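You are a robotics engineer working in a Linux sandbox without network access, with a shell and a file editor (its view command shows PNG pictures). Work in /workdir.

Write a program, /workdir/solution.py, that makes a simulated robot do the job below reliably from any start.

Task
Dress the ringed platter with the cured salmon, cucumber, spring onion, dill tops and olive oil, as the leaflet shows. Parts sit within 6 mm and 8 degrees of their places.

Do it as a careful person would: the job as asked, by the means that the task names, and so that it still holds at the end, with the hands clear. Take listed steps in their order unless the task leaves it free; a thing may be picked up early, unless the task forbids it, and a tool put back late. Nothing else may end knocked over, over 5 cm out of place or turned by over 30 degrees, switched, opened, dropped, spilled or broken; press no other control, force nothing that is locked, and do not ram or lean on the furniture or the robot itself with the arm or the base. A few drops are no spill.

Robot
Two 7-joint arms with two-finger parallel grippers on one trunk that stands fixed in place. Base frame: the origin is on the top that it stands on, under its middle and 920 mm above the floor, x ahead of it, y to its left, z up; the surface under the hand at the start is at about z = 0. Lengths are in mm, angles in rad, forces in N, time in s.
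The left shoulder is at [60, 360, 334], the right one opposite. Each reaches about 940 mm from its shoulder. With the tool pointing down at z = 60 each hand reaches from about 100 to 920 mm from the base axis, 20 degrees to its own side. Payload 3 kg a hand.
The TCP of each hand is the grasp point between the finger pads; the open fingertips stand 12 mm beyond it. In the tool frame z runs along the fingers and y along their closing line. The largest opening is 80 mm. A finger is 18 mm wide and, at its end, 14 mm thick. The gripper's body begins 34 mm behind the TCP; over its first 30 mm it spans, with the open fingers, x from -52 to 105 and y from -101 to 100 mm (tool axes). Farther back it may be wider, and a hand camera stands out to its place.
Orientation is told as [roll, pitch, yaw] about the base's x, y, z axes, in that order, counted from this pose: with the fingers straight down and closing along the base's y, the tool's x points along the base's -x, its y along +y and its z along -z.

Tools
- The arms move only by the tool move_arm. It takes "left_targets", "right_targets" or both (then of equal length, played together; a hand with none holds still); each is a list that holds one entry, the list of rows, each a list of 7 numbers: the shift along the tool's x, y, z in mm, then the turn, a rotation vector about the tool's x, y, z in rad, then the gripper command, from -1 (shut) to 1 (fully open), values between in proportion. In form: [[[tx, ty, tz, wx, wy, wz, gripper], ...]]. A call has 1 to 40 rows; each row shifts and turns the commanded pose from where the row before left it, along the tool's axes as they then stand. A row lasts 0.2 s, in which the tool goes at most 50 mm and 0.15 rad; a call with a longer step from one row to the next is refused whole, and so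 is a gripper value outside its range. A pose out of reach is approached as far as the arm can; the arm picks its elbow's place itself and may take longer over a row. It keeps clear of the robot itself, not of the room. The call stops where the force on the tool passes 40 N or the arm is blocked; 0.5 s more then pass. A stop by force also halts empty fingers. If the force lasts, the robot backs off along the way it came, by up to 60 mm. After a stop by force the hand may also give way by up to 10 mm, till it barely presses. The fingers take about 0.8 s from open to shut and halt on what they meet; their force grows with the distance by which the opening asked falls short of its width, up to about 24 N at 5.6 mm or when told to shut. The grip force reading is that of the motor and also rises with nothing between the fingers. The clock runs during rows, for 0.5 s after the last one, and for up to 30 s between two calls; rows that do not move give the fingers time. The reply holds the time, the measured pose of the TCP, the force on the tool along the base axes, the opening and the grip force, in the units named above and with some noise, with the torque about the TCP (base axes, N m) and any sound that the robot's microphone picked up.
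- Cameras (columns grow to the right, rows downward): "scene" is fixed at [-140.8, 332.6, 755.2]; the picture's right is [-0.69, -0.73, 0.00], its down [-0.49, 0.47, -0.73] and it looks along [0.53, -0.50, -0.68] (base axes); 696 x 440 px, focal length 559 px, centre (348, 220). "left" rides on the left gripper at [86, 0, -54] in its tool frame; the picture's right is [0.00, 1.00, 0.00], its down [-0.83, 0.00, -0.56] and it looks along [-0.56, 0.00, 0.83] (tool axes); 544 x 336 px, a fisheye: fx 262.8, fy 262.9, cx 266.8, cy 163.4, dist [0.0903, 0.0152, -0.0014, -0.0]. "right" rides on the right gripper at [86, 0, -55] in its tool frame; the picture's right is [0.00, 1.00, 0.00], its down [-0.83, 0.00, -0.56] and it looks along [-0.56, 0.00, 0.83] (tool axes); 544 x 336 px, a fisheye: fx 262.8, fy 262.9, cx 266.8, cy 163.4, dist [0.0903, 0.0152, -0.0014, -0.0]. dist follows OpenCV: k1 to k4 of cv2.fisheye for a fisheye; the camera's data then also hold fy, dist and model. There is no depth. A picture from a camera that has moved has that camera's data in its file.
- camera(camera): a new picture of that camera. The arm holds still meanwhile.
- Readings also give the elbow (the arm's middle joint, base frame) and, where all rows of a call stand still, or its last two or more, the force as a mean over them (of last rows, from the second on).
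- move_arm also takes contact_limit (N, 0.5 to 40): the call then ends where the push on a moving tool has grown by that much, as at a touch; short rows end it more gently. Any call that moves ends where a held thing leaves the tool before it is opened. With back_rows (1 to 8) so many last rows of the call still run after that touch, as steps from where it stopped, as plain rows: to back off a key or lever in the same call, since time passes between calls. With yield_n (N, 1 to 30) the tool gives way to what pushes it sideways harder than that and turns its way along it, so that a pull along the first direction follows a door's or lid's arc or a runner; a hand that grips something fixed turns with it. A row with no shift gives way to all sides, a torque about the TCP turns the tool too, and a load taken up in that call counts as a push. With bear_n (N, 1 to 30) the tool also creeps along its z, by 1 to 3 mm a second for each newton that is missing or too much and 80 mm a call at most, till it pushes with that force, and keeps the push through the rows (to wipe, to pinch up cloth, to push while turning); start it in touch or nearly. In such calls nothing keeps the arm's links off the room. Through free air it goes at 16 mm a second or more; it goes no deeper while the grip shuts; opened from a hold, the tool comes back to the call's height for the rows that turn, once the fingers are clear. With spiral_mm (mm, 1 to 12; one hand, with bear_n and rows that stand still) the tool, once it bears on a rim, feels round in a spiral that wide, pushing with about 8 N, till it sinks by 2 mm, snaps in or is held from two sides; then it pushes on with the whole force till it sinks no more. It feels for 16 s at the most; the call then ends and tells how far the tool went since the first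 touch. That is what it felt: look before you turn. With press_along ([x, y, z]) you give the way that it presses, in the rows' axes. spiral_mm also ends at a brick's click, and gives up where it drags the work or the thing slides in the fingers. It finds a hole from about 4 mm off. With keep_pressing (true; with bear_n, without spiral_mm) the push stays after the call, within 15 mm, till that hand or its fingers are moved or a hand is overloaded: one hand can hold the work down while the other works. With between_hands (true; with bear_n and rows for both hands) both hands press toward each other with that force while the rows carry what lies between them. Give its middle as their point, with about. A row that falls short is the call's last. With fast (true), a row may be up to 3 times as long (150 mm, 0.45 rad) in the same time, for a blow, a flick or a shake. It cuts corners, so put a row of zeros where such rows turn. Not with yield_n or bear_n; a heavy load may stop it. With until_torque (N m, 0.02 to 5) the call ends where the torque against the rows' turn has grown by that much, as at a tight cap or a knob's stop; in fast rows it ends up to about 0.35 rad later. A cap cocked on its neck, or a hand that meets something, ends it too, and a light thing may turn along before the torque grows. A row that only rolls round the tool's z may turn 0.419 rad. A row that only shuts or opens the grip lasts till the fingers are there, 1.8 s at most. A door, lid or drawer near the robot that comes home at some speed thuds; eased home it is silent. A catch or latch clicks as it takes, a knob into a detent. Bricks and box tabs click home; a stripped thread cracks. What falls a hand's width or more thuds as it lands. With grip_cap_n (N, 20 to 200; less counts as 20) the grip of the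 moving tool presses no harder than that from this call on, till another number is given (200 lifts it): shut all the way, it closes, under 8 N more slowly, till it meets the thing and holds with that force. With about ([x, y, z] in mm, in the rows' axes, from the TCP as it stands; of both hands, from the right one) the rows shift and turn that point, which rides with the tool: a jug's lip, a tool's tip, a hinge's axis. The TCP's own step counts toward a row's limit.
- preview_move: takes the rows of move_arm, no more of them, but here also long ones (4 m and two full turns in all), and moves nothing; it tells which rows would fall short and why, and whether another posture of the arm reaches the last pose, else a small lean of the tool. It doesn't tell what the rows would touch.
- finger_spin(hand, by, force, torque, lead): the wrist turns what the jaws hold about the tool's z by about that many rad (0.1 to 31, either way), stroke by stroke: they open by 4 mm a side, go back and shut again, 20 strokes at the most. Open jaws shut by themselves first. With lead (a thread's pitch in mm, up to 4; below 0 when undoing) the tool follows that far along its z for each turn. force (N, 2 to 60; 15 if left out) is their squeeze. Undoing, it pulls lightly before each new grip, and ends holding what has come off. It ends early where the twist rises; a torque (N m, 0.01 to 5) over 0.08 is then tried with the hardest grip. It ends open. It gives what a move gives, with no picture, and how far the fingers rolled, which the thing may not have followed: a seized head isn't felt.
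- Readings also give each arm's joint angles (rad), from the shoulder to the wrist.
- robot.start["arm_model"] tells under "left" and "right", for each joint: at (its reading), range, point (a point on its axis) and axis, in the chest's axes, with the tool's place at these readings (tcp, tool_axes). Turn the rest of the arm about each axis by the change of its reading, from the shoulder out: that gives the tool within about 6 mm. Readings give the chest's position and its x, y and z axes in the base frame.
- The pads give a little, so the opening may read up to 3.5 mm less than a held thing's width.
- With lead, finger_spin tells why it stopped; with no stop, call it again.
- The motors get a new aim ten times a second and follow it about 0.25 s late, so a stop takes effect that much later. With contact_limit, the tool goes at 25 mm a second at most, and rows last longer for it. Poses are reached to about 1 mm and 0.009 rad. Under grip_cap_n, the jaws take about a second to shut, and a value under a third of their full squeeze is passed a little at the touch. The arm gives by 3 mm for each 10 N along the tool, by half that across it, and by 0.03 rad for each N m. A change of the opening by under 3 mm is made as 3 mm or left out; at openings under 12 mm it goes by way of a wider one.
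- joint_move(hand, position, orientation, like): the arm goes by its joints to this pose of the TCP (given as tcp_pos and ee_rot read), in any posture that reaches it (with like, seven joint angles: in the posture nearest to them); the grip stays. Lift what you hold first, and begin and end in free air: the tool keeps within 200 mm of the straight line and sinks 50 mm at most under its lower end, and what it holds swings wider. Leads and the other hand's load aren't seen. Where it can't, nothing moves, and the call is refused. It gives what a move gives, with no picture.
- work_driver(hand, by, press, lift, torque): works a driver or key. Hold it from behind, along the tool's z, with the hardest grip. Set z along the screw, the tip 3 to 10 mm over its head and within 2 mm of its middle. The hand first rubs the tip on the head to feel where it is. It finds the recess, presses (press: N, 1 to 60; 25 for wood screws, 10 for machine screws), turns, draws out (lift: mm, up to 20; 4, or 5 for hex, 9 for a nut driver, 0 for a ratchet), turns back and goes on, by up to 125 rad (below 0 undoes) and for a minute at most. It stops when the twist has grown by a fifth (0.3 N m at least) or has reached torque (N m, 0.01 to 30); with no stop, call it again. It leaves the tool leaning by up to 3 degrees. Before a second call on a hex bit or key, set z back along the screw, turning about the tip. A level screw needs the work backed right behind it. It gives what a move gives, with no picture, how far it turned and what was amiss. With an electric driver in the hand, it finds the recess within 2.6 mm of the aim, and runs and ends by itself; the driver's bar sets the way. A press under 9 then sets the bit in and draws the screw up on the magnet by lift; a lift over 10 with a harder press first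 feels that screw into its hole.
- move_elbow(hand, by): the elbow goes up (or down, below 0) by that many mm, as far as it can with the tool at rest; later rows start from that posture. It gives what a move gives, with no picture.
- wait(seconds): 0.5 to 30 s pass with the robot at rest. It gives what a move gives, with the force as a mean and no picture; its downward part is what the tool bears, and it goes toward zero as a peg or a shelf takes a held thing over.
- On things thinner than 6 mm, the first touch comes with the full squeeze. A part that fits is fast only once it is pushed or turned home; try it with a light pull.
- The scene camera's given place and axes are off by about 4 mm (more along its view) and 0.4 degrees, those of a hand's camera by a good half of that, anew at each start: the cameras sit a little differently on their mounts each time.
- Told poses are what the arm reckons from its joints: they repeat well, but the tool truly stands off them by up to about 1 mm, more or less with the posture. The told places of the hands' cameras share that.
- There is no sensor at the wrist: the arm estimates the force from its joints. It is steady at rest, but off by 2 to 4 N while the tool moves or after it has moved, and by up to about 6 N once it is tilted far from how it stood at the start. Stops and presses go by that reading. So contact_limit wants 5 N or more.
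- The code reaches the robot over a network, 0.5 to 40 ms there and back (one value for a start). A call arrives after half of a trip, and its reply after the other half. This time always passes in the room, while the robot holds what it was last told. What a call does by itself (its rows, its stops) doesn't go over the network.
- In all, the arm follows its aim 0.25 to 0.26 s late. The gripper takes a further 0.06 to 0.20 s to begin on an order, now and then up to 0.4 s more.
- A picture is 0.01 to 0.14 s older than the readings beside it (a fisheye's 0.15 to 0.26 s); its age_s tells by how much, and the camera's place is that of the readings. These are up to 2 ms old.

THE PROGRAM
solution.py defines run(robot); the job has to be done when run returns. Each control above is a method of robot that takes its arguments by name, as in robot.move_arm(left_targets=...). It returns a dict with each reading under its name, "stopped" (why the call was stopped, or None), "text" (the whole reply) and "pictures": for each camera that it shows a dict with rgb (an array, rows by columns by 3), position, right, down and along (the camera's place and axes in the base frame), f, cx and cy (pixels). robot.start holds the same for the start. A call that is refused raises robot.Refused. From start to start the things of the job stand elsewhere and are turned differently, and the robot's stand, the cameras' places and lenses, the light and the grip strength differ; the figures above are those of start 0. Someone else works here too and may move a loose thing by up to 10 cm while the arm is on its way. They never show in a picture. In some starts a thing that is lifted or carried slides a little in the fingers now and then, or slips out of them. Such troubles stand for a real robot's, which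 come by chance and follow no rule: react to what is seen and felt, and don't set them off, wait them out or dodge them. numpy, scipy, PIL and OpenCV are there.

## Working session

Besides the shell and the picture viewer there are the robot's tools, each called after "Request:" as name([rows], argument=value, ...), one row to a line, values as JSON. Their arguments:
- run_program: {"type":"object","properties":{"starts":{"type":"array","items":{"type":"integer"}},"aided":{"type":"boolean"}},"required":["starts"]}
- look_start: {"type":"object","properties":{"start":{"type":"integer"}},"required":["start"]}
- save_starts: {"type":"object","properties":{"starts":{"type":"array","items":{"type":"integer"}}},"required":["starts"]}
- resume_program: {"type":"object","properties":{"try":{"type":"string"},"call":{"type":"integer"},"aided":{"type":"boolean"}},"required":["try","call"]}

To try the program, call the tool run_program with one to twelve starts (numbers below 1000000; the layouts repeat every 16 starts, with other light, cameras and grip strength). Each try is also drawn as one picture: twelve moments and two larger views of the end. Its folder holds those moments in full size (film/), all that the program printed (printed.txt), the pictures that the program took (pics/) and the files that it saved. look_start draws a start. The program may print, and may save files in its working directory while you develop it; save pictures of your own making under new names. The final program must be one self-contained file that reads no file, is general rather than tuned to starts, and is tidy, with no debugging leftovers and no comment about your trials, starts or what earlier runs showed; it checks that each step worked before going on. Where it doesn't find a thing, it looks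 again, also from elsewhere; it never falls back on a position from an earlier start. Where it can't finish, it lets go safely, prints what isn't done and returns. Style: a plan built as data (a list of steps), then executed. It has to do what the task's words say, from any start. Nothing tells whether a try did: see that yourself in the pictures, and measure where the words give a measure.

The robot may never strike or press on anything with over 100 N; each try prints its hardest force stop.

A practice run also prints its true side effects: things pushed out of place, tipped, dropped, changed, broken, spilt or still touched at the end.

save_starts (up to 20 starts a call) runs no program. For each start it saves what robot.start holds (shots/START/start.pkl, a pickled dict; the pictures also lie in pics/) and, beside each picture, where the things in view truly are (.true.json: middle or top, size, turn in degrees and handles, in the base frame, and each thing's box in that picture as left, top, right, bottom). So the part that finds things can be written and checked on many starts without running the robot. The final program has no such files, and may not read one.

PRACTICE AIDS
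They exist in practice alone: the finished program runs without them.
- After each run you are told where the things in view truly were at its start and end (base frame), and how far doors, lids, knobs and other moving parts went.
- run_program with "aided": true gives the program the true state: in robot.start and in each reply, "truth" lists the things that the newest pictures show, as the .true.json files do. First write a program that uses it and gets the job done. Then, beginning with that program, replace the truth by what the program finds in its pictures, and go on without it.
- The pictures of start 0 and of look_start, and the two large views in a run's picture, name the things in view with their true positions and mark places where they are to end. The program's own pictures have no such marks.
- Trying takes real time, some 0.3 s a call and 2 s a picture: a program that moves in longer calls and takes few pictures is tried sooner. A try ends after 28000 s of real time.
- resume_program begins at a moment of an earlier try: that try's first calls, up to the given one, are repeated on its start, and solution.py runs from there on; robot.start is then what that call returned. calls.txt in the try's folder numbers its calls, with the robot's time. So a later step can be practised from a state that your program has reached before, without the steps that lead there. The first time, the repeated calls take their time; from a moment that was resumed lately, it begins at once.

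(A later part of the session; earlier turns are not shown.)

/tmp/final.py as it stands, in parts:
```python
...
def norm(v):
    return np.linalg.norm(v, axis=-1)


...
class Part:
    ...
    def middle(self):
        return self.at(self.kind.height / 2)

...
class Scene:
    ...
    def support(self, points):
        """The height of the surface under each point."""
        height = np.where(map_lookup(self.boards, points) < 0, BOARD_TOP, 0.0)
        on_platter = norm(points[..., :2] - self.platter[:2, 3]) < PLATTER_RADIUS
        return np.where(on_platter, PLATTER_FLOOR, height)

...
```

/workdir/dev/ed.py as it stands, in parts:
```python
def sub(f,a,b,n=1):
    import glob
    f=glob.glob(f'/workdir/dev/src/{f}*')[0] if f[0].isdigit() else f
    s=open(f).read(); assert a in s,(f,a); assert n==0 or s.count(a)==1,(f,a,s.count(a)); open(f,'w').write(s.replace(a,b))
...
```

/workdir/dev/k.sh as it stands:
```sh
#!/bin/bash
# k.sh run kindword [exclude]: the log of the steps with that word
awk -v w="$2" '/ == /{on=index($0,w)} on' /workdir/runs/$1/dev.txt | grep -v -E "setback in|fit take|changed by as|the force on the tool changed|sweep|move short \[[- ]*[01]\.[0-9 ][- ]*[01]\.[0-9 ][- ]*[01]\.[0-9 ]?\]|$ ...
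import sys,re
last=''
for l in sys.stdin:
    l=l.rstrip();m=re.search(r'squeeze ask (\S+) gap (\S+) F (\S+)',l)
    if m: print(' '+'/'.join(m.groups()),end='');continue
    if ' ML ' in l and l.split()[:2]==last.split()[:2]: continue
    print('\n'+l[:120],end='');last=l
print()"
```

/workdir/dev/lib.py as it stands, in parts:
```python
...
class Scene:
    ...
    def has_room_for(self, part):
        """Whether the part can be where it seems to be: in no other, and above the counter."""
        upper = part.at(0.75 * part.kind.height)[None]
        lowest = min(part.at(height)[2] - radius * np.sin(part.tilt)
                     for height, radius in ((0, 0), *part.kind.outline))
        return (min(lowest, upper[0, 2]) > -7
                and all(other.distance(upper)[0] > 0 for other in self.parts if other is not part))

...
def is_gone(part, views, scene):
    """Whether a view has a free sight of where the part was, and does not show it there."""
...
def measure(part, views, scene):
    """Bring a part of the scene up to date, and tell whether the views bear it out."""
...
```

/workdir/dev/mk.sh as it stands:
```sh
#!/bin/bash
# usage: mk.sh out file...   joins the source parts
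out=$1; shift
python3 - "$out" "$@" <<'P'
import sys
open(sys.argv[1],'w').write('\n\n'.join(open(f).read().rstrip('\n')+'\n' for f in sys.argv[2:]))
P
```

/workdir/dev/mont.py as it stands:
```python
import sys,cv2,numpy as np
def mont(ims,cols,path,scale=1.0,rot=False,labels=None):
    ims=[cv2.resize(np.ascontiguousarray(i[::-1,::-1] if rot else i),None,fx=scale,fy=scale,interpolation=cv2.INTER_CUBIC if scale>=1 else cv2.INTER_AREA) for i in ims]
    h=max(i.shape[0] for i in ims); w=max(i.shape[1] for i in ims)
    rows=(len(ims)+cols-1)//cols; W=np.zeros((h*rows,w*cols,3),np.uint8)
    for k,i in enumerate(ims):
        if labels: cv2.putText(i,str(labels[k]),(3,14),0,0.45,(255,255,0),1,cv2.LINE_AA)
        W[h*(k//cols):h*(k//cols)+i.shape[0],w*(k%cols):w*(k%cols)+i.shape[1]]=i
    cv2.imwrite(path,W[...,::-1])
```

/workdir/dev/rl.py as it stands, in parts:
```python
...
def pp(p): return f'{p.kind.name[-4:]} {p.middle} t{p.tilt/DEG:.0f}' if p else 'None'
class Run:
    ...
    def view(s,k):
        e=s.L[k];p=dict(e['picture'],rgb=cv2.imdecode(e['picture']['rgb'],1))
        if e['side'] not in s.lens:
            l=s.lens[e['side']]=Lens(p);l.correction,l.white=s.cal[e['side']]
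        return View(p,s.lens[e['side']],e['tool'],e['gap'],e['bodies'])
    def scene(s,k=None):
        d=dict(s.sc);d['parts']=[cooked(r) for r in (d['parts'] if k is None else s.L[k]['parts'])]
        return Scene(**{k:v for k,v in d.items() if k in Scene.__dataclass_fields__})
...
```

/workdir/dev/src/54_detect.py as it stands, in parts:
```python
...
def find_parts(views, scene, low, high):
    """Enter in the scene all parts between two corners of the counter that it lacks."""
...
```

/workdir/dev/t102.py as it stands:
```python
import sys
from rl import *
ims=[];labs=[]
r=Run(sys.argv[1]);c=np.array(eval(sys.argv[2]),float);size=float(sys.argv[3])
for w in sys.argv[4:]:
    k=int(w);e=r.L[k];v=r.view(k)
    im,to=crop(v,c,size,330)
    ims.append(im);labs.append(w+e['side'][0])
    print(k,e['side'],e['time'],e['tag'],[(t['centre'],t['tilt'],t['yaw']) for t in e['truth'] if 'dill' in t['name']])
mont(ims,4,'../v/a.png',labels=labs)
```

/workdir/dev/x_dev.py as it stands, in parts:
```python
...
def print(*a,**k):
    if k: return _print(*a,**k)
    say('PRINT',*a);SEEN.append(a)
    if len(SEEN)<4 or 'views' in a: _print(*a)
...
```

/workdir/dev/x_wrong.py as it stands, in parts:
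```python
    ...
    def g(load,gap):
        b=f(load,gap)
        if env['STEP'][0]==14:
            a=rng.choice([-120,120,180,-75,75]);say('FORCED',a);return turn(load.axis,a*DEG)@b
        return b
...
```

```bash
cd /workdir/dev; ./k.sh 072_start276 "cup on ring 5" | head -40; grep -n "sweep" ../runs/072_start276/dev.txt | sed -E 's/ +/ /g' | cut -c1-700 | head -4; ./k.sh 072_start268 "dill top on ring 3" "ML|MS" | head -60; grep -n "def paleness" -A8 src/*.py | cut -d- -f3-
```

```text
v52 == the cucumber cup on ring 5
v65 inspect curl [379.2 66.9 13.5] t0 | err [0.2 0.9 -0.5] T0
v68 inspect curl [311.1 49.9 19. ] t21 | err [0.1 -0.1 -1. ] T21
v71 inspect curl [187.6 -139.6 13.5] t0 | err [-1.4 0.4 -0.5] T0
v74 GONE top [234. 21.9 52.6] t144 review
v74 inspect curl [183.7 2.8 29.9] t37 | err [-127.3 -47.2 9.9] T21
v77 inspect curl [183.7 2.8 29.9] t37 | err [-127.3 -47.2 9.9] T21
v81 search [349.7 -119.9 0. ] 16 curl [183.7 2.8 29.9] t37
v81 P ring 5: no cucumber cup is to be seen
v81 == the cucumber cup on ring 5
v94 inspect curl [379.4 67.1 13.5] t0 | err [0.4 1.1 -0.5] T0
v97 inspect curl [311.1 49.9 18.9] t20 | err [0.1 -0.1 -1.1] T21
v100 inspect curl [187.8 -140.1 13.5] t0 | err [-1.2 -0.1 -0.5] T0
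v103 inspect cup [182.8 3. 21. ] t0 | err [-0.2 -0. -0. ] T0
v106 inspect cup [182.7 2.9 21. ] t0 | err [-0.3 -0.1 -0. ] T0
v106 plan right Seat cost 0.3 lean 0 axis -0 h 21 off 0 w 46.0
v107 fit grip moved [0.6 -0.5 0. ] 0 deg a0.93 cup [183.3 2.5 21. ] t0 | err [0.3 -0.5 -0. ] T0 42.0/43.9/6.0
v109 ML [-0.5 0.1 0.1] 0 deg a0.73 cup [315.6 -178.2 77.9] t0 | err [-0.4 -0.2 -0.1] T0
v111 ML [-0.2 0.2 0.2] 0 deg a0.74 cup [316.1 -178.1 34. ] t0 | err [0.1 -0.1 -0. ] T0
v113 MS [-0.5 0.1 -0. ] 0 deg a0.69 cup [315.4 -178.2 22.8] t0 | err [0.4 -0.2 0.8] T0
1: 93 v22 sweep 16 [' cup [210.8 159.3 21. ] t0', ' cup [211.3 95.1 21. ] t0', 'curl [379.2 66.8 13.5] t0', 'curl [311.2 50. 19.6] t23', 'curl [ 187.9 -139.9 13.5] t0', 'curl [187.5 7.1 47.6] t35', 'roll [ 182.5 -402.8 15. ] t0', 'roll [ 270.2 -439.3 15. ] t0', 'roll [ 172.4 -257.4 15. ] t0', 'dish [ 459.7 -322.5 13.5] t0', 'rush [494.7 9.9 37. ] t0', 'rush [496. 74.5 37. ] t0', 'rush [495. 139.1 37. ] t0', ' top [443.3 192.5 9.8] t78', ' top [517.4 -59.1 10.7] t77', ' top [631.2 134.8 8.1] t78']
31: 322 v62 sweep 16 ['curl [379.2 66.8 13.5] t0', 'curl [311.2 50. 19.6] t23', 'curl [ 187.9 -139.9 13.5] t0', 'curl [187.5 7.1 47.6] t35', 'roll [ 182.5 -402.8 15. ] t0', 'roll [ 270.2 -439.3 15. ] t0', 'roll [ 172.4 -257.4 15. ] t0', 'rush [494.7 9.9 37. ] t0', 'rush [496. 74.5 37. ] t0', 'rush [495. 139.1 37. ] t0', ' top [443.3 192.5 9.8] t78', ' top [517.4 -59.1 10.7] t77', ' top [631.2 134.8 8.1] t78']
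41: 441 v91 sweep 17 ['roll [ 182.5 -402.8 15. ] t0', 'roll [ 270.2 -439.3 15. ] t0', 'roll [ 172.4 -257.4 15. ] t0', 'rush [494.7 9.9 37. ] t0', 'rush [496. 74.5 37. ] t0', 'rush [495. 139.1 37. ] t0', ' top [443.3 192.5 9.8] t78', ' top [517.4 -59.1 10.7] t77', ' top [631.2 134.8 8.1] t78', 'curl [379.2 66.9 13.5] t0', 'curl [311.1 49.9 19. ] t21', 'curl [ 187.6 -139.6 13.5] t0', 'curl [183.7 2.8 29.9] t37', 'rush [206.5 9. 16.2] t66']

v196 == the dill top on ring 3
v199 MS [-0.9 1.2 -0. ] 0 deg a0.56 roll [318.9 -60.7 33.7] t0 | err [-1.1 -0.7 0.7] T0
v202 inspect top [384.3 148.1 10.4] t78 | err [0.3 0.1 4.4] T78
v202 plan right Seat cost 2.8 lean 36 axis -42 h 59 off 4 w 32.8
v203 fit grip moved [1.1 0.5 -0. ] 0 deg a0.99 top [385.4 148.7 10.4] t78 | err [1.4 0.7 4.4] T78 31.8/31.9/0.0 31.2/31.3/0.8 30.8/31.3/0.9 30.4/31.0/1.3 30.0/30.7/2.1
v204 GONE top [500.1 -120.1 186.2] t0 has_grip
v204 P ring 3: it has slipped out of the fingers
v204 == the dill top on ring 3
v205 GONE top [500.1 -120.1 186.2] t0 has_grip
v205 P ring 3: it has slipped out of the fingers
v206 GONE top [500.1 -120.1 186.2] t0 has_grip
v209 MS [1.1 -0.3 0. ] 0 deg a0.61 roll [320.7 -60.2 33.7] t0 | err [0.7 -0.2 0.7] T0
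v209 after s T0
v213 search [500.1 -120.1 186.2] 16 top [509. -195.8 7.7] t80
v213 == the dill top on ring 3
v216 MS [-1.8 -0.5 -0. ] 0 deg a0.51 roll [318.9 -60.7 33.7] t0 | err [-1.1 -0.7 0.7] T0
v219 inspect top [509.2 -195.7 7.5] t80 | err [0.2 2.3 -2.5] T80
v219 plan right StopoverFalse cost 6.6 lean -0 axis -79 h 59 off 4 w 34.8
v220 fit grip moved [0.4 -0.6 -0. ] 0 deg a0.99 top [509.6 -196.3 7.5] t80 | err [0.6 1.7 -2.5] T80 33.2/33.3/1.3 32.8/33.3/2.7
v220 release right side -120 gap 33.3 stem y -0.2 belly -162 spin []
v223 inspect top [240.7 64.7 14.6] t80 | err [2.7 0.7 -3.4] T80
v223 plan right Seat cost 7.1 lean 38 axis -42 h 69 off 4 w 32.8
v224 fit grip moved [0. -0.7 -0. ] 0 deg a0.98 top [240.7 63.9 14.6] t80 | err [2.7 -0.1 -3.4] T80 31.8/31.3/0.0 31.2/31.3/0.0 30.7/30.2/0.1 30.1/30.2/0.0 29.6/29.3/0.0 29.0/29.3/0.1 28.4/28.4/0.1 27.9/28.4/0.1 27.3/27.3/0.0 26.8/26.4/0.8 26.4/26.4/0.1 25.8/25.8/1.1 25.4/23.8/23.9 26.2/26.1/1.1 25.8/26.1/0.5 25.2/25.8/1.9
v226 ML [-4.7 -5.8 0.9] 19 deg a0.91 top [495.2 -125.4 186.6] t19 | err [0.2 3.6 -0.4] T19
v226 FORCED -120
v229 lowered d T1
v230 lowered d T0
v230 before d T3
v230 release right side 18 gap 25.8 stem y 0.4 belly -165 spin -15
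v233 MS [-0. -1.3 0. ] 0 deg a0.58 roll [319.6 -61.3 33.7] t0 | err [0.6 -0.3 0.7] T0
v233 after d T8
src/54_detect.py:59:def paleness(part, views):
    """How pale the green on top of the part is: a cup's cut face is, a curl's skin is not."""
    r, g, b = np.moveaxis(face_colours(part, views, 25, (15, 17, 19, 21)), -1, 0)
    return np.median((b / (g + 5) * (b < 0.9 * g)).max(0))


def is_striped(part, views):
    """Whether the skin of a lying part is peeled in stripes, as a cup's is."""
    upward = unit(UP - part.axis * part.axis[2]) * part.kind.radius
```

```bash
cd /workdir/dev; cat src/80_lookout.py
```

```text
# ---------------------------------------------------------------- keeping track of the counter

SURVEY_HEIGHT, SWEEP_HEIGHT = 440.0, 290.0
# Where to look for the platter: ahead of the robot first, then farther to the sides.
SURVEY_SPOTS = [[(480, -400), (340, -280), (480, -130), (340, 20)],
                [(480, 150), (340, 280), (340, -560)]]
# Where to look for the parts, counted from the platter.
SWEEP_SPOTS = [(130, -280), (-70, -330), (-40, -200), (130, -100), (-80, -10), (130, 80),
               (-100, 170), (170, 260), (-60, 330), (200, 370)]


class Lookout:
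    """Maps the counter with the hand cameras and keeps the map up to date."""

    def __init__(self, arms, scene):
        self.arms, self.scene = arms, scene
        self.sweeps = 0
        self.platter_lost = False

    def survey(self):
        arm, scene, views = self.arms[0], self.scene, []
        arm.take_the_floor()
        for spots in SURVEY_SPOTS:
            views += self.views_down([(x, y, SURVEY_HEIGHT) for x, y in spots], 90 * DEG)
            if self.find_platter(views):
                break
        else:
            raise Setback("the ringed platter is not to be seen")
        self.sweep(views)
        scene.unknown = 0.0

    def views_down(self, eyes, bearing):
        """Pictures straight down from as many of the places as a hand can reach."""
        views = []
        for eye in eyes:
            for arm in self.arms:
                with suppress(Setback):
                    arm.take_the_floor()
                    views.append(arm.look_down(np.array(eye, float), bearing))
                    break
        return views

    def find_platter(self, views):
        """Enter the platter and the leaflet in the scene, and tell whether they were found."""
        scene = self.scene
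        for middle, _ in sorted(find_discs(views), key=lambda disc: abs(disc[1] - PLATTER_RADIUS)):
            for arm in self.arms:
                arm.lens.white = platter_white(views, middle)
            leaflet = find_leaflet(views, middle)
            if leaflet is not None:
                scene.platter, scene.leaflet, scene.unknown = pose(middle), leaflet, DILL.height
                if self.calibrate(views):
                    return True
        return False

    def calibrate(self, survey):
        """Calibrate both cameras on the disc taken for the platter; tell whether it has rings."""
        scene, views = self.scene, list(survey)
        for arm in self.arms[::-1]:
            arm.take_the_floor()
            own = []
            for distance, slant in ((270, 15), (200, 35), (200, 35), (220, 30)):
                target = scene.platter[:3, 3] + PLATTER_RIM * UP
                with suppress(Setback):
                    own.append(arm.look_at(target, distance, slant * DEG, own[1:]))
            views += own
        lenses = [arm.lens for arm in self.arms if any(view.lens is arm.lens for view in views)]
        middle, scene.platter_radius = fit_rim(views, scene.platter[:3, 3], lenses)
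        for lens in lenses:
            lens.white = platter_white([view for view in views if view.lens is lens], middle)
        for view in views:
            view.masks.clear()
        clearness, bearing = ring_pattern(views[len(survey):], middle)
        scene.platter = pose(middle, turn(UP, bearing))
        return clearness > 0.04

    def sweep(self, earlier=()):
        """Look over the whole counter, from other places each time, and map it anew."""
        scene = self.scene
        middle = scene.platter[:3, 3] + 30 * min(self.sweeps, 1) * heading(2.4 * self.sweeps)
        self.sweeps += 1
        views = self.views_down([middle + (x, y, SWEEP_HEIGHT) for x, y in SWEEP_SPOTS], 0)
        views += earlier
        scene.rack = find_rack(views, scene)
        map_surfaces(views, scene)
        self.review(views, (90, middle[1] - 370), (760, middle[1] + 440))

    def review(self, views, low, high):
        """Between two corners, forget the loose parts that are gone and enter the new ones."""
        scene = self.scene
        for part in scene.loose_parts():
            inside = (part.middle[:2] > low).all() and (part.middle[:2] < high).all()
            if inside and is_gone(part, best_views(views, part.middle), scene):
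                scene.parts.remove(part)
        find_parts(views, scene, low, high)

    def views_of(self, point, distance, slant, sides):
        """A picture of the point for each entry of `sides`, which lists the sides to prefer."""
        views = []
        right, left = self.arms
        far = norm(point - right.chain.shoulder) > norm(point - left.chain.shoulder) + 130
        for toward in sides:
            for arm in (left, right) if right.load or far and not left.load else (right, left):
                with suppress(Setback):
                    arm.take_the_floor()
                    views.append(arm.look_at(point, distance, slant, views, toward))
                    break
        if len(views) < 2:
            raise Setback("no camera gets a look at a place")
        return views

    def platter_views(self, arms):
        """A picture from each of the hands where it is, set right by the platter's rim."""
        views = [arm.look() for arm in arms]
        found = [register(view, self.scene) for view in views]
        self.platter_lost = len(views) > 1 and not any(found)
        if self.platter_lost:
            raise Setback("the platter is not where it was")
        return views

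    def views_round(self, point, distance=200, slant=45 * DEG, sides=((),) * 3):
        """Pictures of a point on the platter from three sides, set right by its rim."""
        views = self.views_of(point, distance, slant, sides)
        for view in views:
            register(view, self.scene)
        return views

    def views_of_planted(self, roll):
        """Pictures of what stands in the roll, from sides that show little green behind it."""
        outward = unit((roll.foot - self.scene.platter[:3, 3]) * [1, 1, 0])
        sides = turn(UP, np.array([0, 140, -140]) * DEG) @ outward
        return self.views_round(roll.at(34), 145, 62 * DEG, sides[:, None])

    def measure_from_above(self, roll):
        views = self.views_round(roll.at(SALMON.height), 175, 12 * DEG)
        measure_seated(roll, views, self.scene)
        centre_on_top(roll, views)

    def find_platter_again(self):
        scene, old = self.scene, self.scene.platter
        views = self.views_of(old[:3, 3], 330, 20 * DEG, [()] * 3)
        for middle, _ in find_discs(views):
            if norm(middle - old[:3, 3]) < 150:
                scene.platter = pose(middle, turn(UP, ring_pattern(views, middle)[1]))
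                self.platter_lost = False
        for part in set(scene.parts) - set(scene.loose_parts()):
            part.foot = part.moved(scene.platter @ inverse(old)).foot

    def look_over_platter(self):
        """Take back the steps whose parts are no longer on the platter."""
        views = self.views_round(self.scene.platter[:3, 3] + 30 * UP, 260)
        for part in self.scene.parts:
            if part.step and is_gone(part, views, self.scene):
                part.step = None

    def search_round(self, point):
        views = self.views_of(point * [1, 1, 0], 240, 28 * DEG, [()] * 4)
        self.review(views, point[:2] - 150, point[:2] + 150)

    def inspect(self, part):
        """Look closely at where the part was; return the part that is there now, or None."""
        scene, middle = self.scene, part.middle
        views = self.views_of(middle, 175, 32 * DEG, [()] * 3)
        scene.parts.remove(part)
        self.review(views, middle[:2] - 125, middle[:2] + 125)
        found = min(scene.loose_parts(), key=lambda p: norm(p.middle - middle), default=None)
        if found is None or norm(found.middle - middle) > 20:
            if is_gone(part, views, scene) or not measure(part, views, scene):
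                return None
            scene.parts.append(found := part)
        found.inspected, found.failures = True, part.failures
        if found.kind in (SALMON, CUP) and found.tilt > 60 * DEG:
            views = self.views_of(middle, 150, 55 * DEG, [[found.axis], [-found.axis]])
            turned = flat_end_down(found, views)
            found.foot, found.axis = turned.foot, turned.axis
        return found

    def inspect_lookalikes(self, kind):
        for part in self.scene.loose_parts():
            alike = (part.kind.colour, part.kind.slender) == (kind.colour, kind.slender)
            if alike and not part.inspected and part in self.scene.parts:
                self.inspect(part)
            if self.scene.loose_parts(kind):
                return

    def find(self, kind, near):
        """A loose part of the kind, freshly measured."""
        searches = [self.sweep, lambda: self.inspect_lookalikes(kind),
                    lambda: self.search_round(self.scene.platter[:3, 3])]
        for _ in range(10):
            loose = self.scene.loose_parts(kind)
            if loose:
                part = self.inspect(min(loose, key=lambda p: (p.failures, norm(p.middle - near))))
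                if part and part.kind is kind:
                    part.belly = unit(part.axis * part.axis[2] - UP)
                    return part
            elif searches:
                searches.pop(0)()
        for part in self.scene.loose_parts():
            part.inspected = False
        raise Setback(f"no {kind.name} is to be seen")
```

```bash
cd /workdir/dev; sed -n 1,200p src/54_detect.py; cat rl.py; python3 t102.py 072_start276 "(183,3,21)" 70 71 72 73 74 75 76 100 101 102
```

```text
# ---------------------------------------------------------------- finding parts

VOXEL = 4.0
FAIR_AGREEMENT = 0.45
TO_BUSHY_SIDE = turn(UP, 30 * DEG)  # from the belly of an upright dill top
# Points on the stem and on the boldest sprigs of a dill top, with x toward its bushy side.
SPRIGS = np.array([
    (0, 0, 30), (0, 0, 32), (0, 0, 34), (0, 0, 36), (0, 0, 38), (0, 0, 40), (0, 0, 42), (3, 1, 43),
    (-2, 0, 45), (0, -2, 45), (5, 2, 46), (-5, 3, 48), (-2, -4, 48), (11, 1, 52), (13, 1, 55),
    (-6, -7, 55), (1, -7, 55), (-5, 2, 56), (-6, -9, 57), (-8, -7, 57), (2, -9, 57), (6, -5, 57),
    (8, -1, 58), (-7, -11, 59), (-7, 1, 59), (-4, 2, 59), (1, 8, 60), (3, -12, 61), (8, -2, 61),
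    (-11, -7, 61), (1, 1, 62), (-1, -8, 62), (-5, 2, 63), (1, 9, 63), (-1, 3, 63), (3, 2, 64),
    (4, -14, 64), (2, -4, 64), (6, -16, 64), (6, 10, 64), (-2, 9, 65), (1, 4, 65), (2, -14, 66),
    (1, -2, 67), (8, -17, 68), (5, 0, 68), (1, -13, 69), (1, 5, 69)])
# The pads find only a few holds on a dill top's head. Each is known by the opening, by how far the
# stem lies off its middle and by the degrees of its slew; narrow ones tell where the belly is.
DILL_HOLDS = {(30.0, 0.9, 1): None, (30.0, -1.0, -2): None, (28.3, 1.8, 2): None,
              (25.0, -0.5, 20): -55, (26.8, -3.3, 2): 65, (24.5, 0.0, -14): 150,
              (28.3, -1.2, -2): 155}


def carve(views, points, colour, scene):
    """How surely each point lies in something of the colour that is none of the known parts."""
    flat = points.reshape(-1, 3)
    hits, misses, open_ = np.zeros(len(flat)), np.zeros(len(flat)), np.arange(len(flat))
    for view in views:
        spots = view.project(flat[open_])
        shown = view.shows(flat[open_], spots)
        weight = sample(view.unexplained(scene), spots[shown])
        value = sample(cv2.dilate(view.mask(colour), np.ones((2, 2))), spots[shown] + 0.5)
        hits[open_[shown]] += weight * value
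        misses[open_[shown]] += weight * (1 - value)
        open_ = open_[misses[open_] < 3.5 + 2 * hits[open_]]
    return (hits / (hits + misses + 0.01) * ramp(hits, 1.0, 1.5)).reshape(points.shape[:-1])


def best_views(views, point, count=5):
    """Views that show the surroundings of the point from near by and from different sides."""
    around = point + circle(22, 0, 8)
    worth = np.array([view.shows(around).mean() ** 2 / view.pixel_size(point) for view in views])
    lines = np.array([view.eye - point for view in views])
    chosen = []
    while len(chosen) < count and worth.max() > 0.01:
        chosen.append(views[worth.argmax()])
        worth *= ramp(angle_between(lines, lines[worth.argmax()]), 0, 30 * DEG)
    return chosen


def face_colours(part, views, height, radii):
    """Colours on rings across the part at that height, from the view that faces them best."""
    outward = part.axis * np.sign(height - part.kind.height / 2)
    points = carried(part.frame, circle(np.array(radii)[:, None, None], height, 36))
    facing = [np.cos(angle_between(view.eye - part.middle, outward)) * view.shows(points).mean()
              for view in views]
    view = views[np.argmax(facing)]
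    return sample(view.rgb, view.project(points)) * 100 / view.lens.white


def paleness(part, views):
    """How pale the green on top of the part is: a cup's cut face is, a curl's skin is not."""
    r, g, b = np.moveaxis(face_colours(part, views, 25, (15, 17, 19, 21)), -1, 0)
    return np.median((b / (g + 5) * (b < 0.9 * g)).max(0))


def is_striped(part, views):
    """Whether the skin of a lying part is peeled in stripes, as a cup's is."""
    upward = unit(UP - part.axis * part.axis[2]) * part.kind.radius
    wall = part.middle + turn(part.axis, np.arange(-60, 61, 5) * DEG) @ upward
    shade = np.log(consensus(views, wall, lambda view: view.rgb[..., 1]) + 4)
    return np.abs(shade[5:] - shade[:-5]).mean() > 0.38


def turned_round(part):
    return Part(part.kind, part.at(part.kind.outline[-1][0]), -part.axis)


def flat_end_down(part, views):
    """A lying salmon roll or cup, with its foot at the end that is smooth."""
    roughness = [np.log(face_colours(part, views, height, (7, 9, 11))[..., 0] + 6).std()
                 for height, _ in part.kind.outline]
    return part if roughness[0] < roughness[1] else turned_round(part)


def drooping(part, views, scene, but):
    """A dill top in the rack, leaning to the side to which its head spreads."""
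    sides = unit(np.cross(UP, [view.eye - part.middle for view in views]))
    steps, offsets = np.arange(-22, 23), []
    for view, side in zip(views, sides):
        points = part.at(np.arange(45, 95)[:, None, None]) + steps[:, None] * side
        green = sample(view.mask("green") * view.unexplained(scene, but), view.project(points))
        offsets.append((green @ steps).sum() / (green.sum() + 1))
    axis = unit(UP + 3 * DEG * unit(np.linalg.lstsq(sides, offsets, rcond=0.1)[0]))
    return Part(part.kind, part.at(28) - 28 * axis, axis)


def settled(part, views, scene, but=()):
    """A part that seems to stand level or in the rack, taken as standing exactly so."""
    if part.kind.slender:
        if part.tilt < 25 * DEG:
            foot = np.r_[part.middle[:2], RACK_FLOOR]
            if scene.rack_distance(foot[None])[0] < 0:
                part = fit(Part(part.kind, foot, UP), views, scene, SOCKETED, but)[0]
                return drooping(part, views, scene, but) if part.kind is DILL else part
        return part
    ground = scene.support(part.foot[None])[0]
    uneven = np.ptp(scene.support(np.array([part.foot, part.at(part.kind.height)])))
    lying = np.r_[part.middle[:2], ground + part.kind.outline[0][1]]
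    if abs(part.axis[2]) < 0.2 and norm(part.middle - lying) < 4 and not uneven:
        axis = unit(part.axis * [1, 1, 0])
        return Part(part.kind, lying - axis * part.kind.height / 2, axis)
    level = np.ptp(scene.support(part.foot + circle(0.3 * part.kind.radius, 0, 8))) == 0
    if part.tilt > (10 if level else 6) * DEG or abs(part.foot[2] - ground) > 3.5:
        return part
    if scene.support(part.foot + circle(part.kind.radius - 2, 0, 16)).max() > ground:
        return part
    return fit(Part(part.kind, np.r_[part.middle[:2], ground], UP), views, scene, LEVEL, but)[0]


def round_part_at(middle, kind, views, scene):
    """The best account of a round part at about that place, and how well it agrees."""
    def attempt(kind, axis):
        rise = (kind.radius - kind.height / 2) * (1 - axis[2]) * UP
        return fit(Part(kind, middle + rise - axis * kind.height / 2, axis), views, scene, ROUGH)

    part, agreement = attempt(kind, UP)
    if kind is CURL:
        cup, as_cup = attempt(CUP, UP)
        if paleness(part, views) + as_cup - agreement > 0.22:
            part, agreement = cup, as_cup
    if kind is SALMON or kind is CURL and agreement < 0.55:
        lying = max((attempt(kind, axis) for axis in circle(1.0, 0, 8)[:4]), key=lambda f: f[1])
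        if lying[1] > agreement + 0.04:
            part, agreement = lying
    if part.tilt > 130 * DEG:
        part = turned_round(part)
    if kind is CURL and part.tilt > 60 * DEG:
        part.kind = CUP if is_striped(part, views) else CURL
    return part, agreement


def find_round_parts(views, scene, points, kind):
    """Enter in the scene the parts of the kind's colour and size that it lacks."""
    filled = carve(views, points, kind.colour, scene) * scene.may_hold_part(points)
    sides = np.array([1.25 * kind.radius, 1.25 * kind.radius, 4 if kind is OIL else 16]) / VOXEL
    if kind is OIL:
        sides[:2] = 4
    solid = ndimage.uniform_filter(filled, sides.round()) > 0.68
    score = ndimage.gaussian_filter(filled, kind.radius / VOXEL / 2, mode="constant") * solid
    raised = points[..., 2] - scene.support(points[:, :, :1]) - kind.height / 2
    score *= np.where(np.abs(raised) < 6, 2, 1)
    while score.max() > 0:
        index = np.unravel_index(score.argmax(), score.shape)
        middle = points[index] - UP * (raised[index] if abs(raised[index]) < 6 else 0)
        score *= norm((points - middle) * [1, 1, 0.4]) > 1.3 * kind.radius
        part, agreement = round_part_at(middle, kind, best_views(views, middle), scene)
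        if agreement > FAIR_AGREEMENT and scene.has_room_for(part):
            scene.parts.append(part)


def longest_streak(filled, points):
    """The two ends of the best filled straight line of voxels, or None."""
    seeds = np.argwhere(filled > 0.6)
    if not len(seeds):
        return None
    seeds = seeds[::1 + len(seeds) // 1500]
    ways = upward_directions(300)
    soft = 0.7 * filled + 0.3 * ndimage.gaussian_filter(filled, 1.0)

    def along(seed, way, steps):
        index = seed[..., None, :] + way[..., None, :] * steps[:, None]
        return ndimage.map_coordinates(soft, np.moveaxis(index, -1, 0), order=1)

    score = along(seeds[:, None], ways, np.linspace(-6.5, 6.5, 10)).mean(-1)
    k, j = np.unravel_index(score.argmax(), score.shape)
    if score[k, j] < 0.33:
        return None
    steps = np.arange(0, 14, 0.5)
    ends = [sign * steps[np.cumsum(along(seeds[k], sign * ways[j], steps) - 0.3).argmax()]
            for sign in (-1, 1)]
    return [points[tuple(seeds[k])] + VOXEL * end * ways[j] for end in ends]


def find_parts_in_rack(views, scene, points):
    """Enter in the scene the parts in the holes of the rack that it lacks."""
    for foot in carried(scene.rack, np.array([(x, 0, RACK_FLOOR) for x in RACK_HOLES])):
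        stalk = foot + circle(1.5, 0, 4) + UP * np.arange(26, 56, 3)[:, None, None]
        if (norm(points[..., 0, :] - foot).min() < 10 and scene.has_room_for(Part(ONION, foot, UP))
                and carve(views, stalk, "green", scene).mean() > 0.5):
            near = best_views(views, foot + 40 * UP)
            guesses = [fit(Part(kind, foot, UP), near, scene, SOCKETED)[0]
                       for kind in (ONION, DILL)]
            cover = overlaps(guesses, near, scene)
            if cover.max() > 0.25:
                scene.parts.append(guesses[cover.argmax()])


def find_slender_parts(views, scene, points):
    """Enter in the scene the onion brushes and dill tops that it lacks."""
    filled = carve(views, points, "green", scene) * scene.may_hold_part(points)
    while (ends := longest_streak(filled, points)) is not None:
"load the log of a dev run"
import pickle,glob,numpy as np,cv2,lib
from lib import *
from data import crop,overlay,compare
from mont import mont
np.set_printoptions(precision=1,suppress=True,linewidth=200)
KINDS={k.name:k for k in (OIL,CUP,CURL,SALMON,ONION,DILL)}
def cooked(r): return r and Part(KINDS[r[0]],r[1],r[2],step=None if r[3] is None else PLAN[r[3]])
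def pp(p): return f'{p.kind.name[-4:]} {p.middle} t{p.tilt/DEG:.0f}' if p else 'None'
class Run:
    def __init__(s,name):
        s.dir=sorted(glob.glob(f'/workdir/runs/*{name}' if '_' in str(name) else f'/workdir/runs/*_start{name}'))[-1]
        s.L,s.sc,s.cal=pickle.load(open(s.dir+'/log.pkl','rb'));s.lens={}
        for f in sorted(glob.glob(s.dir+'/log_*.pkl')): s.L+=pickle.load(open(f,'rb'))
    def view(s,k):
        e=s.L[k];p=dict(e['picture'],rgb=cv2.imdecode(e['picture']['rgb'],1))
        if e['side'] not in s.lens:
            l=s.lens[e['side']]=Lens(p);l.correction,l.white=s.cal[e['side']]
        return View(p,s.lens[e['side']],e['tool'],e['gap'],e['bodies'])
    def scene(s,k=None):
        d=dict(s.sc);d['parts']=[cooked(r) for r in (d['parts'] if k is None else s.L[k]['parts'])]
        return Scene(**{k:v for k,v in d.items() if k in Scene.__dataclass_fields__})
    def where(s,tag): return [k for k,e in enumerate(s.L) if tag in e['tag']]
    def truth(s,k,p):
        T=[t for t in s.L[k]['truth'] if t['name'][-4:]==p.kind.name[-4:] and norm(p.middle-t['centre'])<30]
        return min(T,key=lambda t:norm(p.middle-t['centre'])) if T else None
    def cook(s,k):
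        "a Cook on a kinematic stand-in, in the state of view k"
        import sim
        n=int(s.dir.split('start')[-1]);rb=sim.Fake(n);rb.note=print;e=s.L[k]
        Arm.has_grip=lambda s:True;c=Cook(rb,PLAN);cols=c.scene.columns;vars(c.scene).update(vars(s.scene(k)));c.scene.columns=cols
        for a in c.arms:
            d=e['arms'][a.side];rb.d[a.side+'_finger_gap']=d['gap'];a.read(rb.put(a.side,d['q']));a.load=cooked(d['load']);a.opening=d['opening'];a.asked_gap=min(d['gap'],80)
        return c
71 right 371.3 ['inspect_lookalikes', 'inspect', 'views_of'] [([630.0, 136.0, 6.0], 78, -85.0), ([518.0, -60.0, 6.0], 78, 107.0), ([442.0, 192.0, 6.0], 78, -34.0)]
72 right 374.6 ['inspect_lookalikes', 'inspect', 'views_of'] [([630.0, 136.0, 6.0], 78, -85.0), ([518.0, -60.0, 6.0], 78, 107.0), ([442.0, 192.0, 6.0], 78, -34.0)]
73 right 378.6 ['inspect_lookalikes', 'inspect', 'views_of'] [([630.0, 136.0, 6.0], 78, -85.0), ([518.0, -60.0, 6.0], 78, 107.0), ([442.0, 192.0, 6.0], 78, -34.0)]
74 right 381.2 ['find', 'inspect', 'views_of'] [([630.0, 136.0, 6.0], 78, -85.0), ([518.0, -60.0, 6.0], 78, 107.0), ([442.0, 192.0, 6.0], 78, -34.0)]
75 right 384.8 ['find', 'inspect', 'views_of'] [([630.0, 136.0, 6.0], 78, -85.0), ([518.0, -60.0, 6.0], 78, 107.0), ([442.0, 192.0, 6.0], 78, -34.0)]
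76 right 389.3 ['find', 'inspect', 'views_of'] [([630.0, 136.0, 6.0], 78, -85.0), ([518.0, -60.0, 6.0], 78, 107.0), ([442.0, 192.0, 6.0], 78, -34.0)]
100 right 488.6 ['inspect_lookalikes', 'inspect', 'views_of'] [([630.0, 136.0, 6.0], 78, -85.0), ([518.0, -60.0, 6.0], 78, 107.0), ([442.0, 192.0, 6.0], 78, -34.0)]
101 right 492.6 ['inspect_lookalikes', 'inspect', 'views_of'] [([630.0, 136.0, 6.0], 78, -85.0), ([518.0, -60.0, 6.0], 78, 107.0), ([442.0, 192.0, 6.0], 78, -34.0)]
102 right 499.3 ['inspect_lookalikes', 'inspect', 'views_of'] [([630.0, 136.0, 6.0], 78, -85.0), ([518.0, -60.0, 6.0], 78, 107.0), ([442.0, 192.0, 6.0], 78, -34.0)]
```

View /workdir/v/a.png

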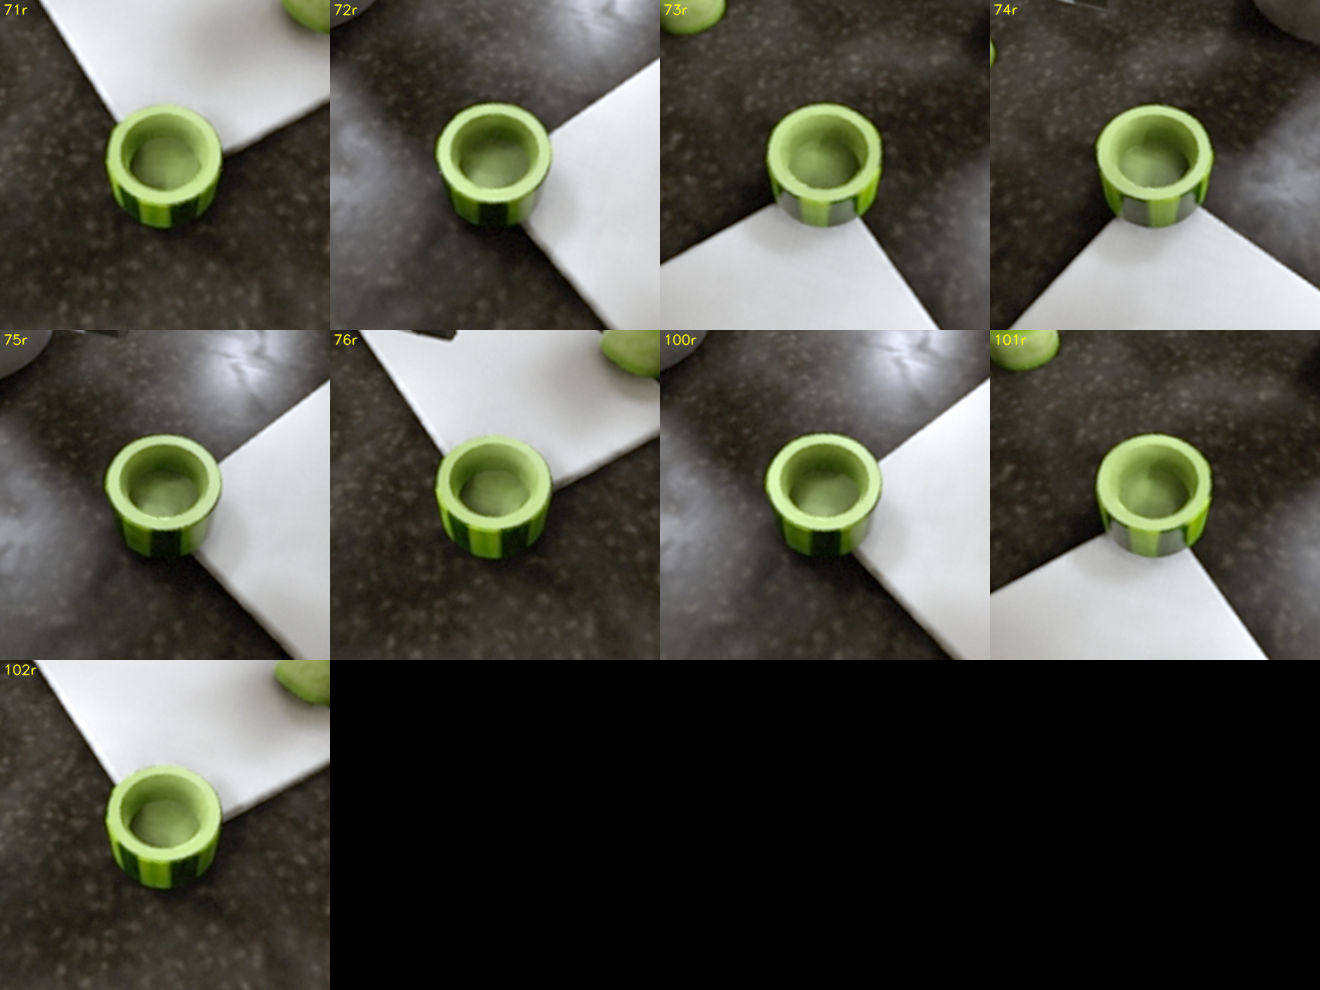

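```bash
cd /workdir/dev; cat > t134.py <<'E'
from rl import *
R=Run('072_start276')
f=lib.fit
def ft(g,v,s,d,b=()):
    r=f(g,v,s,d,b)
    if norm(g.middle[:2]-[183,3])<30: print('  fit',pp(g),'->',pp(r[0]),round(r[1],2))
    return r
lib.fit=ft
for ks in ((71,72,73),(74,75,76),(100,101,102)):
    sc=R.scene(ks[0]);vs=[R.view(k) for k in ks]
    p=min(sc.parts,key=lambda p:norm(p.middle-[183,3,21]));m=p.middle;sc.parts.remove(p)
    print(ks,pp(p),sc.support(np.array([[183,3,0.]])))
    n=len(sc.parts);find_parts(vs,sc,m[:2]-125,m[:2]+125);print([pp(p) for p in sc.parts[n:]])
E
OMP_NUM_THREADS=1 python3 t134.py; sed -n 200,280p src/54_detect.py; ls -t t*.py | xargs grep -l "reg3.pkl"
```

```text
(71, 72, 73) curl [187.5   7.1  47.6] t35 [8.]
  fit curl [182.5   2.1  21.5] t0 -> curl [182.9   3.1  23.9] t2 0.57
  fit  cup [182.5   2.1  21.5] t0 ->  cup [182.8   3.1  20.7] t0 0.87
  fit  cup [182.8   3.1  20.7] t0 ->  cup [182.7   3.1  20.7] t0 0.87
  fit  cup [182.7   3.1  21. ] t0 ->  cup [182.8   3.1  21. ] t0 0.87
[' cup [182.8   3.1  21. ] t0']
(74, 75, 76)  cup [182.8   3.   21. ] t0 [8.]
[]
(100, 101, 102) curl [183.7   2.8  29.9] t37 [8.]
  fit curl [174.7  -2.2  13.5] t0 -> curl [182.9   2.8  23.6] t2 0.6
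  fit  cup [174.7  -2.2  13.5] t0 ->  cup [182.6   3.   20.5] t0 0.87
  fit  cup [182.6   3.   20.5] t0 ->  cup [182.7   3.   20.5] t0 0.87
  fit  cup [182.7   3.   21. ] t0 ->  cup [182.8   3.   21. ] t0 0.86
[' cup [182.8   3.   21. ] t0']
    while (ends := longest_streak(filled, points)) is not None:
        middle, axis = np.mean(ends, 0), unit(ends[1] - ends[0] + 1e-3 * UP)
        near = best_views(views, middle)
        guesses = [Part(kind, head - way * (kind.height + 1), way) for kind in (ONION, DILL)
                   for head, way in zip(ends, (-axis, axis))]
        guesses = [fit(guess, near, scene, ROUGH)[0] for guess in guesses]
        guesses = [replace(guess, foot=guess.at(shift)) for guess in guesses
                   for shift in range(-32, 25, 4)]
        cover = overlaps(guesses, near, scene)
        part, agreement = fit(guesses[cover.argmax()], near, scene, CLOSE)
        streak = Part(ONION, middle - axis * ONION.height / 2, axis)
        filled *= streak.distance(points) > 1
        if agreement > FAIR_AGREEMENT and scene.has_room_for(part):
            scene.parts.append(part)
            left = filled > 0.1
            filled[left] = carve(views, points[left], "green", scene)


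def find_fallen_dill(views, scene, points):
    """Enter in the scene a dill top that lies among the parts on the platter.

    There only its bluer green tells it apart: first its head, then the stem that leaves it.
    """
    def filled(places):
        return consensus(views, places, lambda view: cv2.dilate(view.mask("dill"), None), 0.3) ** 2

    free = (scene.support(points) == PLATTER_FLOOR) & (np.abs(points[..., 2] - 32) < 23)
    free[free] = sum(view.shows(points[free]) for view in views) > 2
    for part in scene.parts:
        if part.kind is not OIL:
            free[free] = part.distance(points[free]) > 6 * part.kind.slender
    bulk = np.zeros(free.shape)
    bulk[free] = filled(points[free])
    bulk = ndimage.gaussian_filter(bulk, 1.8)
    if bulk.max() < 0.2:
        return
    head = points.reshape(-1, 3)[bulk.argmax()]
    heads = points[norm(points - head) < 6]
    axes = np.vstack([sign * upward_directions(600) for sign in (-1, 1)])
    stem = filled(heads[:, None, None] - axes[:, None] * np.arange(28, 57, 4)[:, None]).mean(-1)
    k, j = np.unravel_index(stem.argmax(), stem.shape)
    guess = Part(replace(DILL, colour="dill"), heads[k] - 58 * axes[j], axes[j])
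    part, agreement = fit(guess, best_views(views, head), scene, CLOSE, scene.parts)
    if min(stem[k, j], agreement) > 0.35 and scene.has_room_for(part):
        scene.parts.append(replace(part, kind=DILL))


def find_parts(views, scene, low, high):
    """Enter in the scene all parts between two corners of the counter that it lacks."""
    points = np.stack(np.mgrid[low[0]:high[0]:VOXEL, low[1]:high[1]:VOXEL, 2:96:VOXEL], -1)
    known = len(scene.parts)
    for kind in (CURL, SALMON, OIL):
        find_round_parts(views, scene, points, kind)
    if scene.rack is not None:
        find_parts_in_rack(views, scene, points)
    find_slender_parts(views, scene, points)
    for part in scene.parts[known:]:
        measure(part, views, scene)
    for part in scene.parts[known:][::-1]:
        if not scene.has_room_for(part):
            scene.parts.remove(part)
    find_fallen_dill(views, scene, points)


def is_gone(part, views, scene):
    """Whether a view has a free sight of where the part was, and does not show it there."""
    if part.kind.slender:
        core = np.array([part.at(h) for h in np.linspace(4, 0.85 * part.kind.height, 16)])
    else:
        height = part.kind.outline[0][0] + 3 if part.kind is OIL else 0.75 * part.kind.height
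        core = carried(part.frame, circle(0.55 * part.kind.radius, height, 16))
    shares = []
    for view in views:
        free = view.shows(core) & ~scene.hides(core, view.eye, [part])
        if free.sum() > 5:
            mask = cv2.dilate(view.mask(part.kind.colour), np.ones((5, 5)))
            shares.append(sample(mask, view.project(core[free])).mean())
    return bool(shares) and np.mean(shares) < 0.6


def belly_in_hand(load, gap):
t109.py
t108.py
```

```bash
cd /workdir/dev; grep -n "def has_room_for" -A18 src/30_scene.py | cut -d- -f2-; cat ed.py
```

```text
164:    def has_room_for(self, part):
        """Whether the part can be where it seems to be: in no other, and above the counter."""
        upper = part.at(0.75 * part.kind.height)[None]
        lowest = min(part.at(height)[2] - radius * np.sin(part.tilt)
                     for height, radius in ((0, 0), *part.kind.outline))
        return (min(lowest, upper[0, 2]) > -7
                and all(other.distance(upper)[0] > 0 for other in self.parts if other is not part))

    def hides(self, points, eye, but=()):
        """Whether a part, the rack or the platter's rings stand between each point and the eye."""
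        steps = np.array([0, 2, 5, 9, 14, 20, 27, 35, 44, 54, 65, 77])
        line = points[:, None] + unit(eye - points)[:, None] * steps[:, None]
        hidden = (self.support(points) == PLATTER_FLOOR) & (points[:, 2] < RING_TOP + 1)
        for part in self.parts:
            if part not in but and (norm(points - part.middle) < 120).any():
                hidden |= (part.distance(line) < 1.5).any(1)
        return hidden | (self.rack_distance(line) < 1).any(1)

    def green_behind(self, points, eye, but=()):
def sub(f,a,b,n=1):
    import glob
    f=glob.glob(f'/workdir/dev/src/{f}*')[0] if f[0].isdigit() else f
    s=open(f).read(); assert a in s,(f,a); assert n==0 or s.count(a)==1,(f,a,s.count(a)); open(f,'w').write(s.replace(a,b))
def cut(f,a,b,new):
    "replace from a up to (not including) b"
    import glob
    f=glob.glob(f'/workdir/dev/src/{f}*')[0] if f[0].isdigit() else f
    s=open(f).read(); i=s.index(a); j=s.index(b,i+1) if b else len(s); open(f,'w').write(s[:i]+new+s[j:])
```

```bash
cd /workdir/dev; cp -r src src_072; cat > e.py <<'E'
from ed import *
sub('80','''            if is_gone(part, views, scene) or not measure(part, views, scene):
                return None''','''            if (is_gone(part, views, scene) or not measure(part, views, scene)
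                    or not scene.has_room_for(part)):
                return None''')
sub('54','    r, g, b = np.moveaxis(face_colours','    _, g, b = np.moveaxis(face_colours')
E
python3 e.py; ./mk.sh lib.py src/*.py; ./mk.sh ../solution.py src/*.py; cd ..; python3 -c "import solution"; rm -rf __pycache__; tail -12 solution.py; md5sum solution.py
```

```text
                arm.take_the_floor()


def run(robot):
    cook = Cook(robot, PLAN)
    try:
        cook.carry_out()
    except Setback as setback:
        print(f"Stopping: {setback}")
    cook.step_back()
    for step in cook.shortcomings():
        print("May not sit true:" if cook.is_done(step) else "Not done:", describe(step))
9bedfa0ddbbb932ab9dda11aaaef2fa3  solution.py
```

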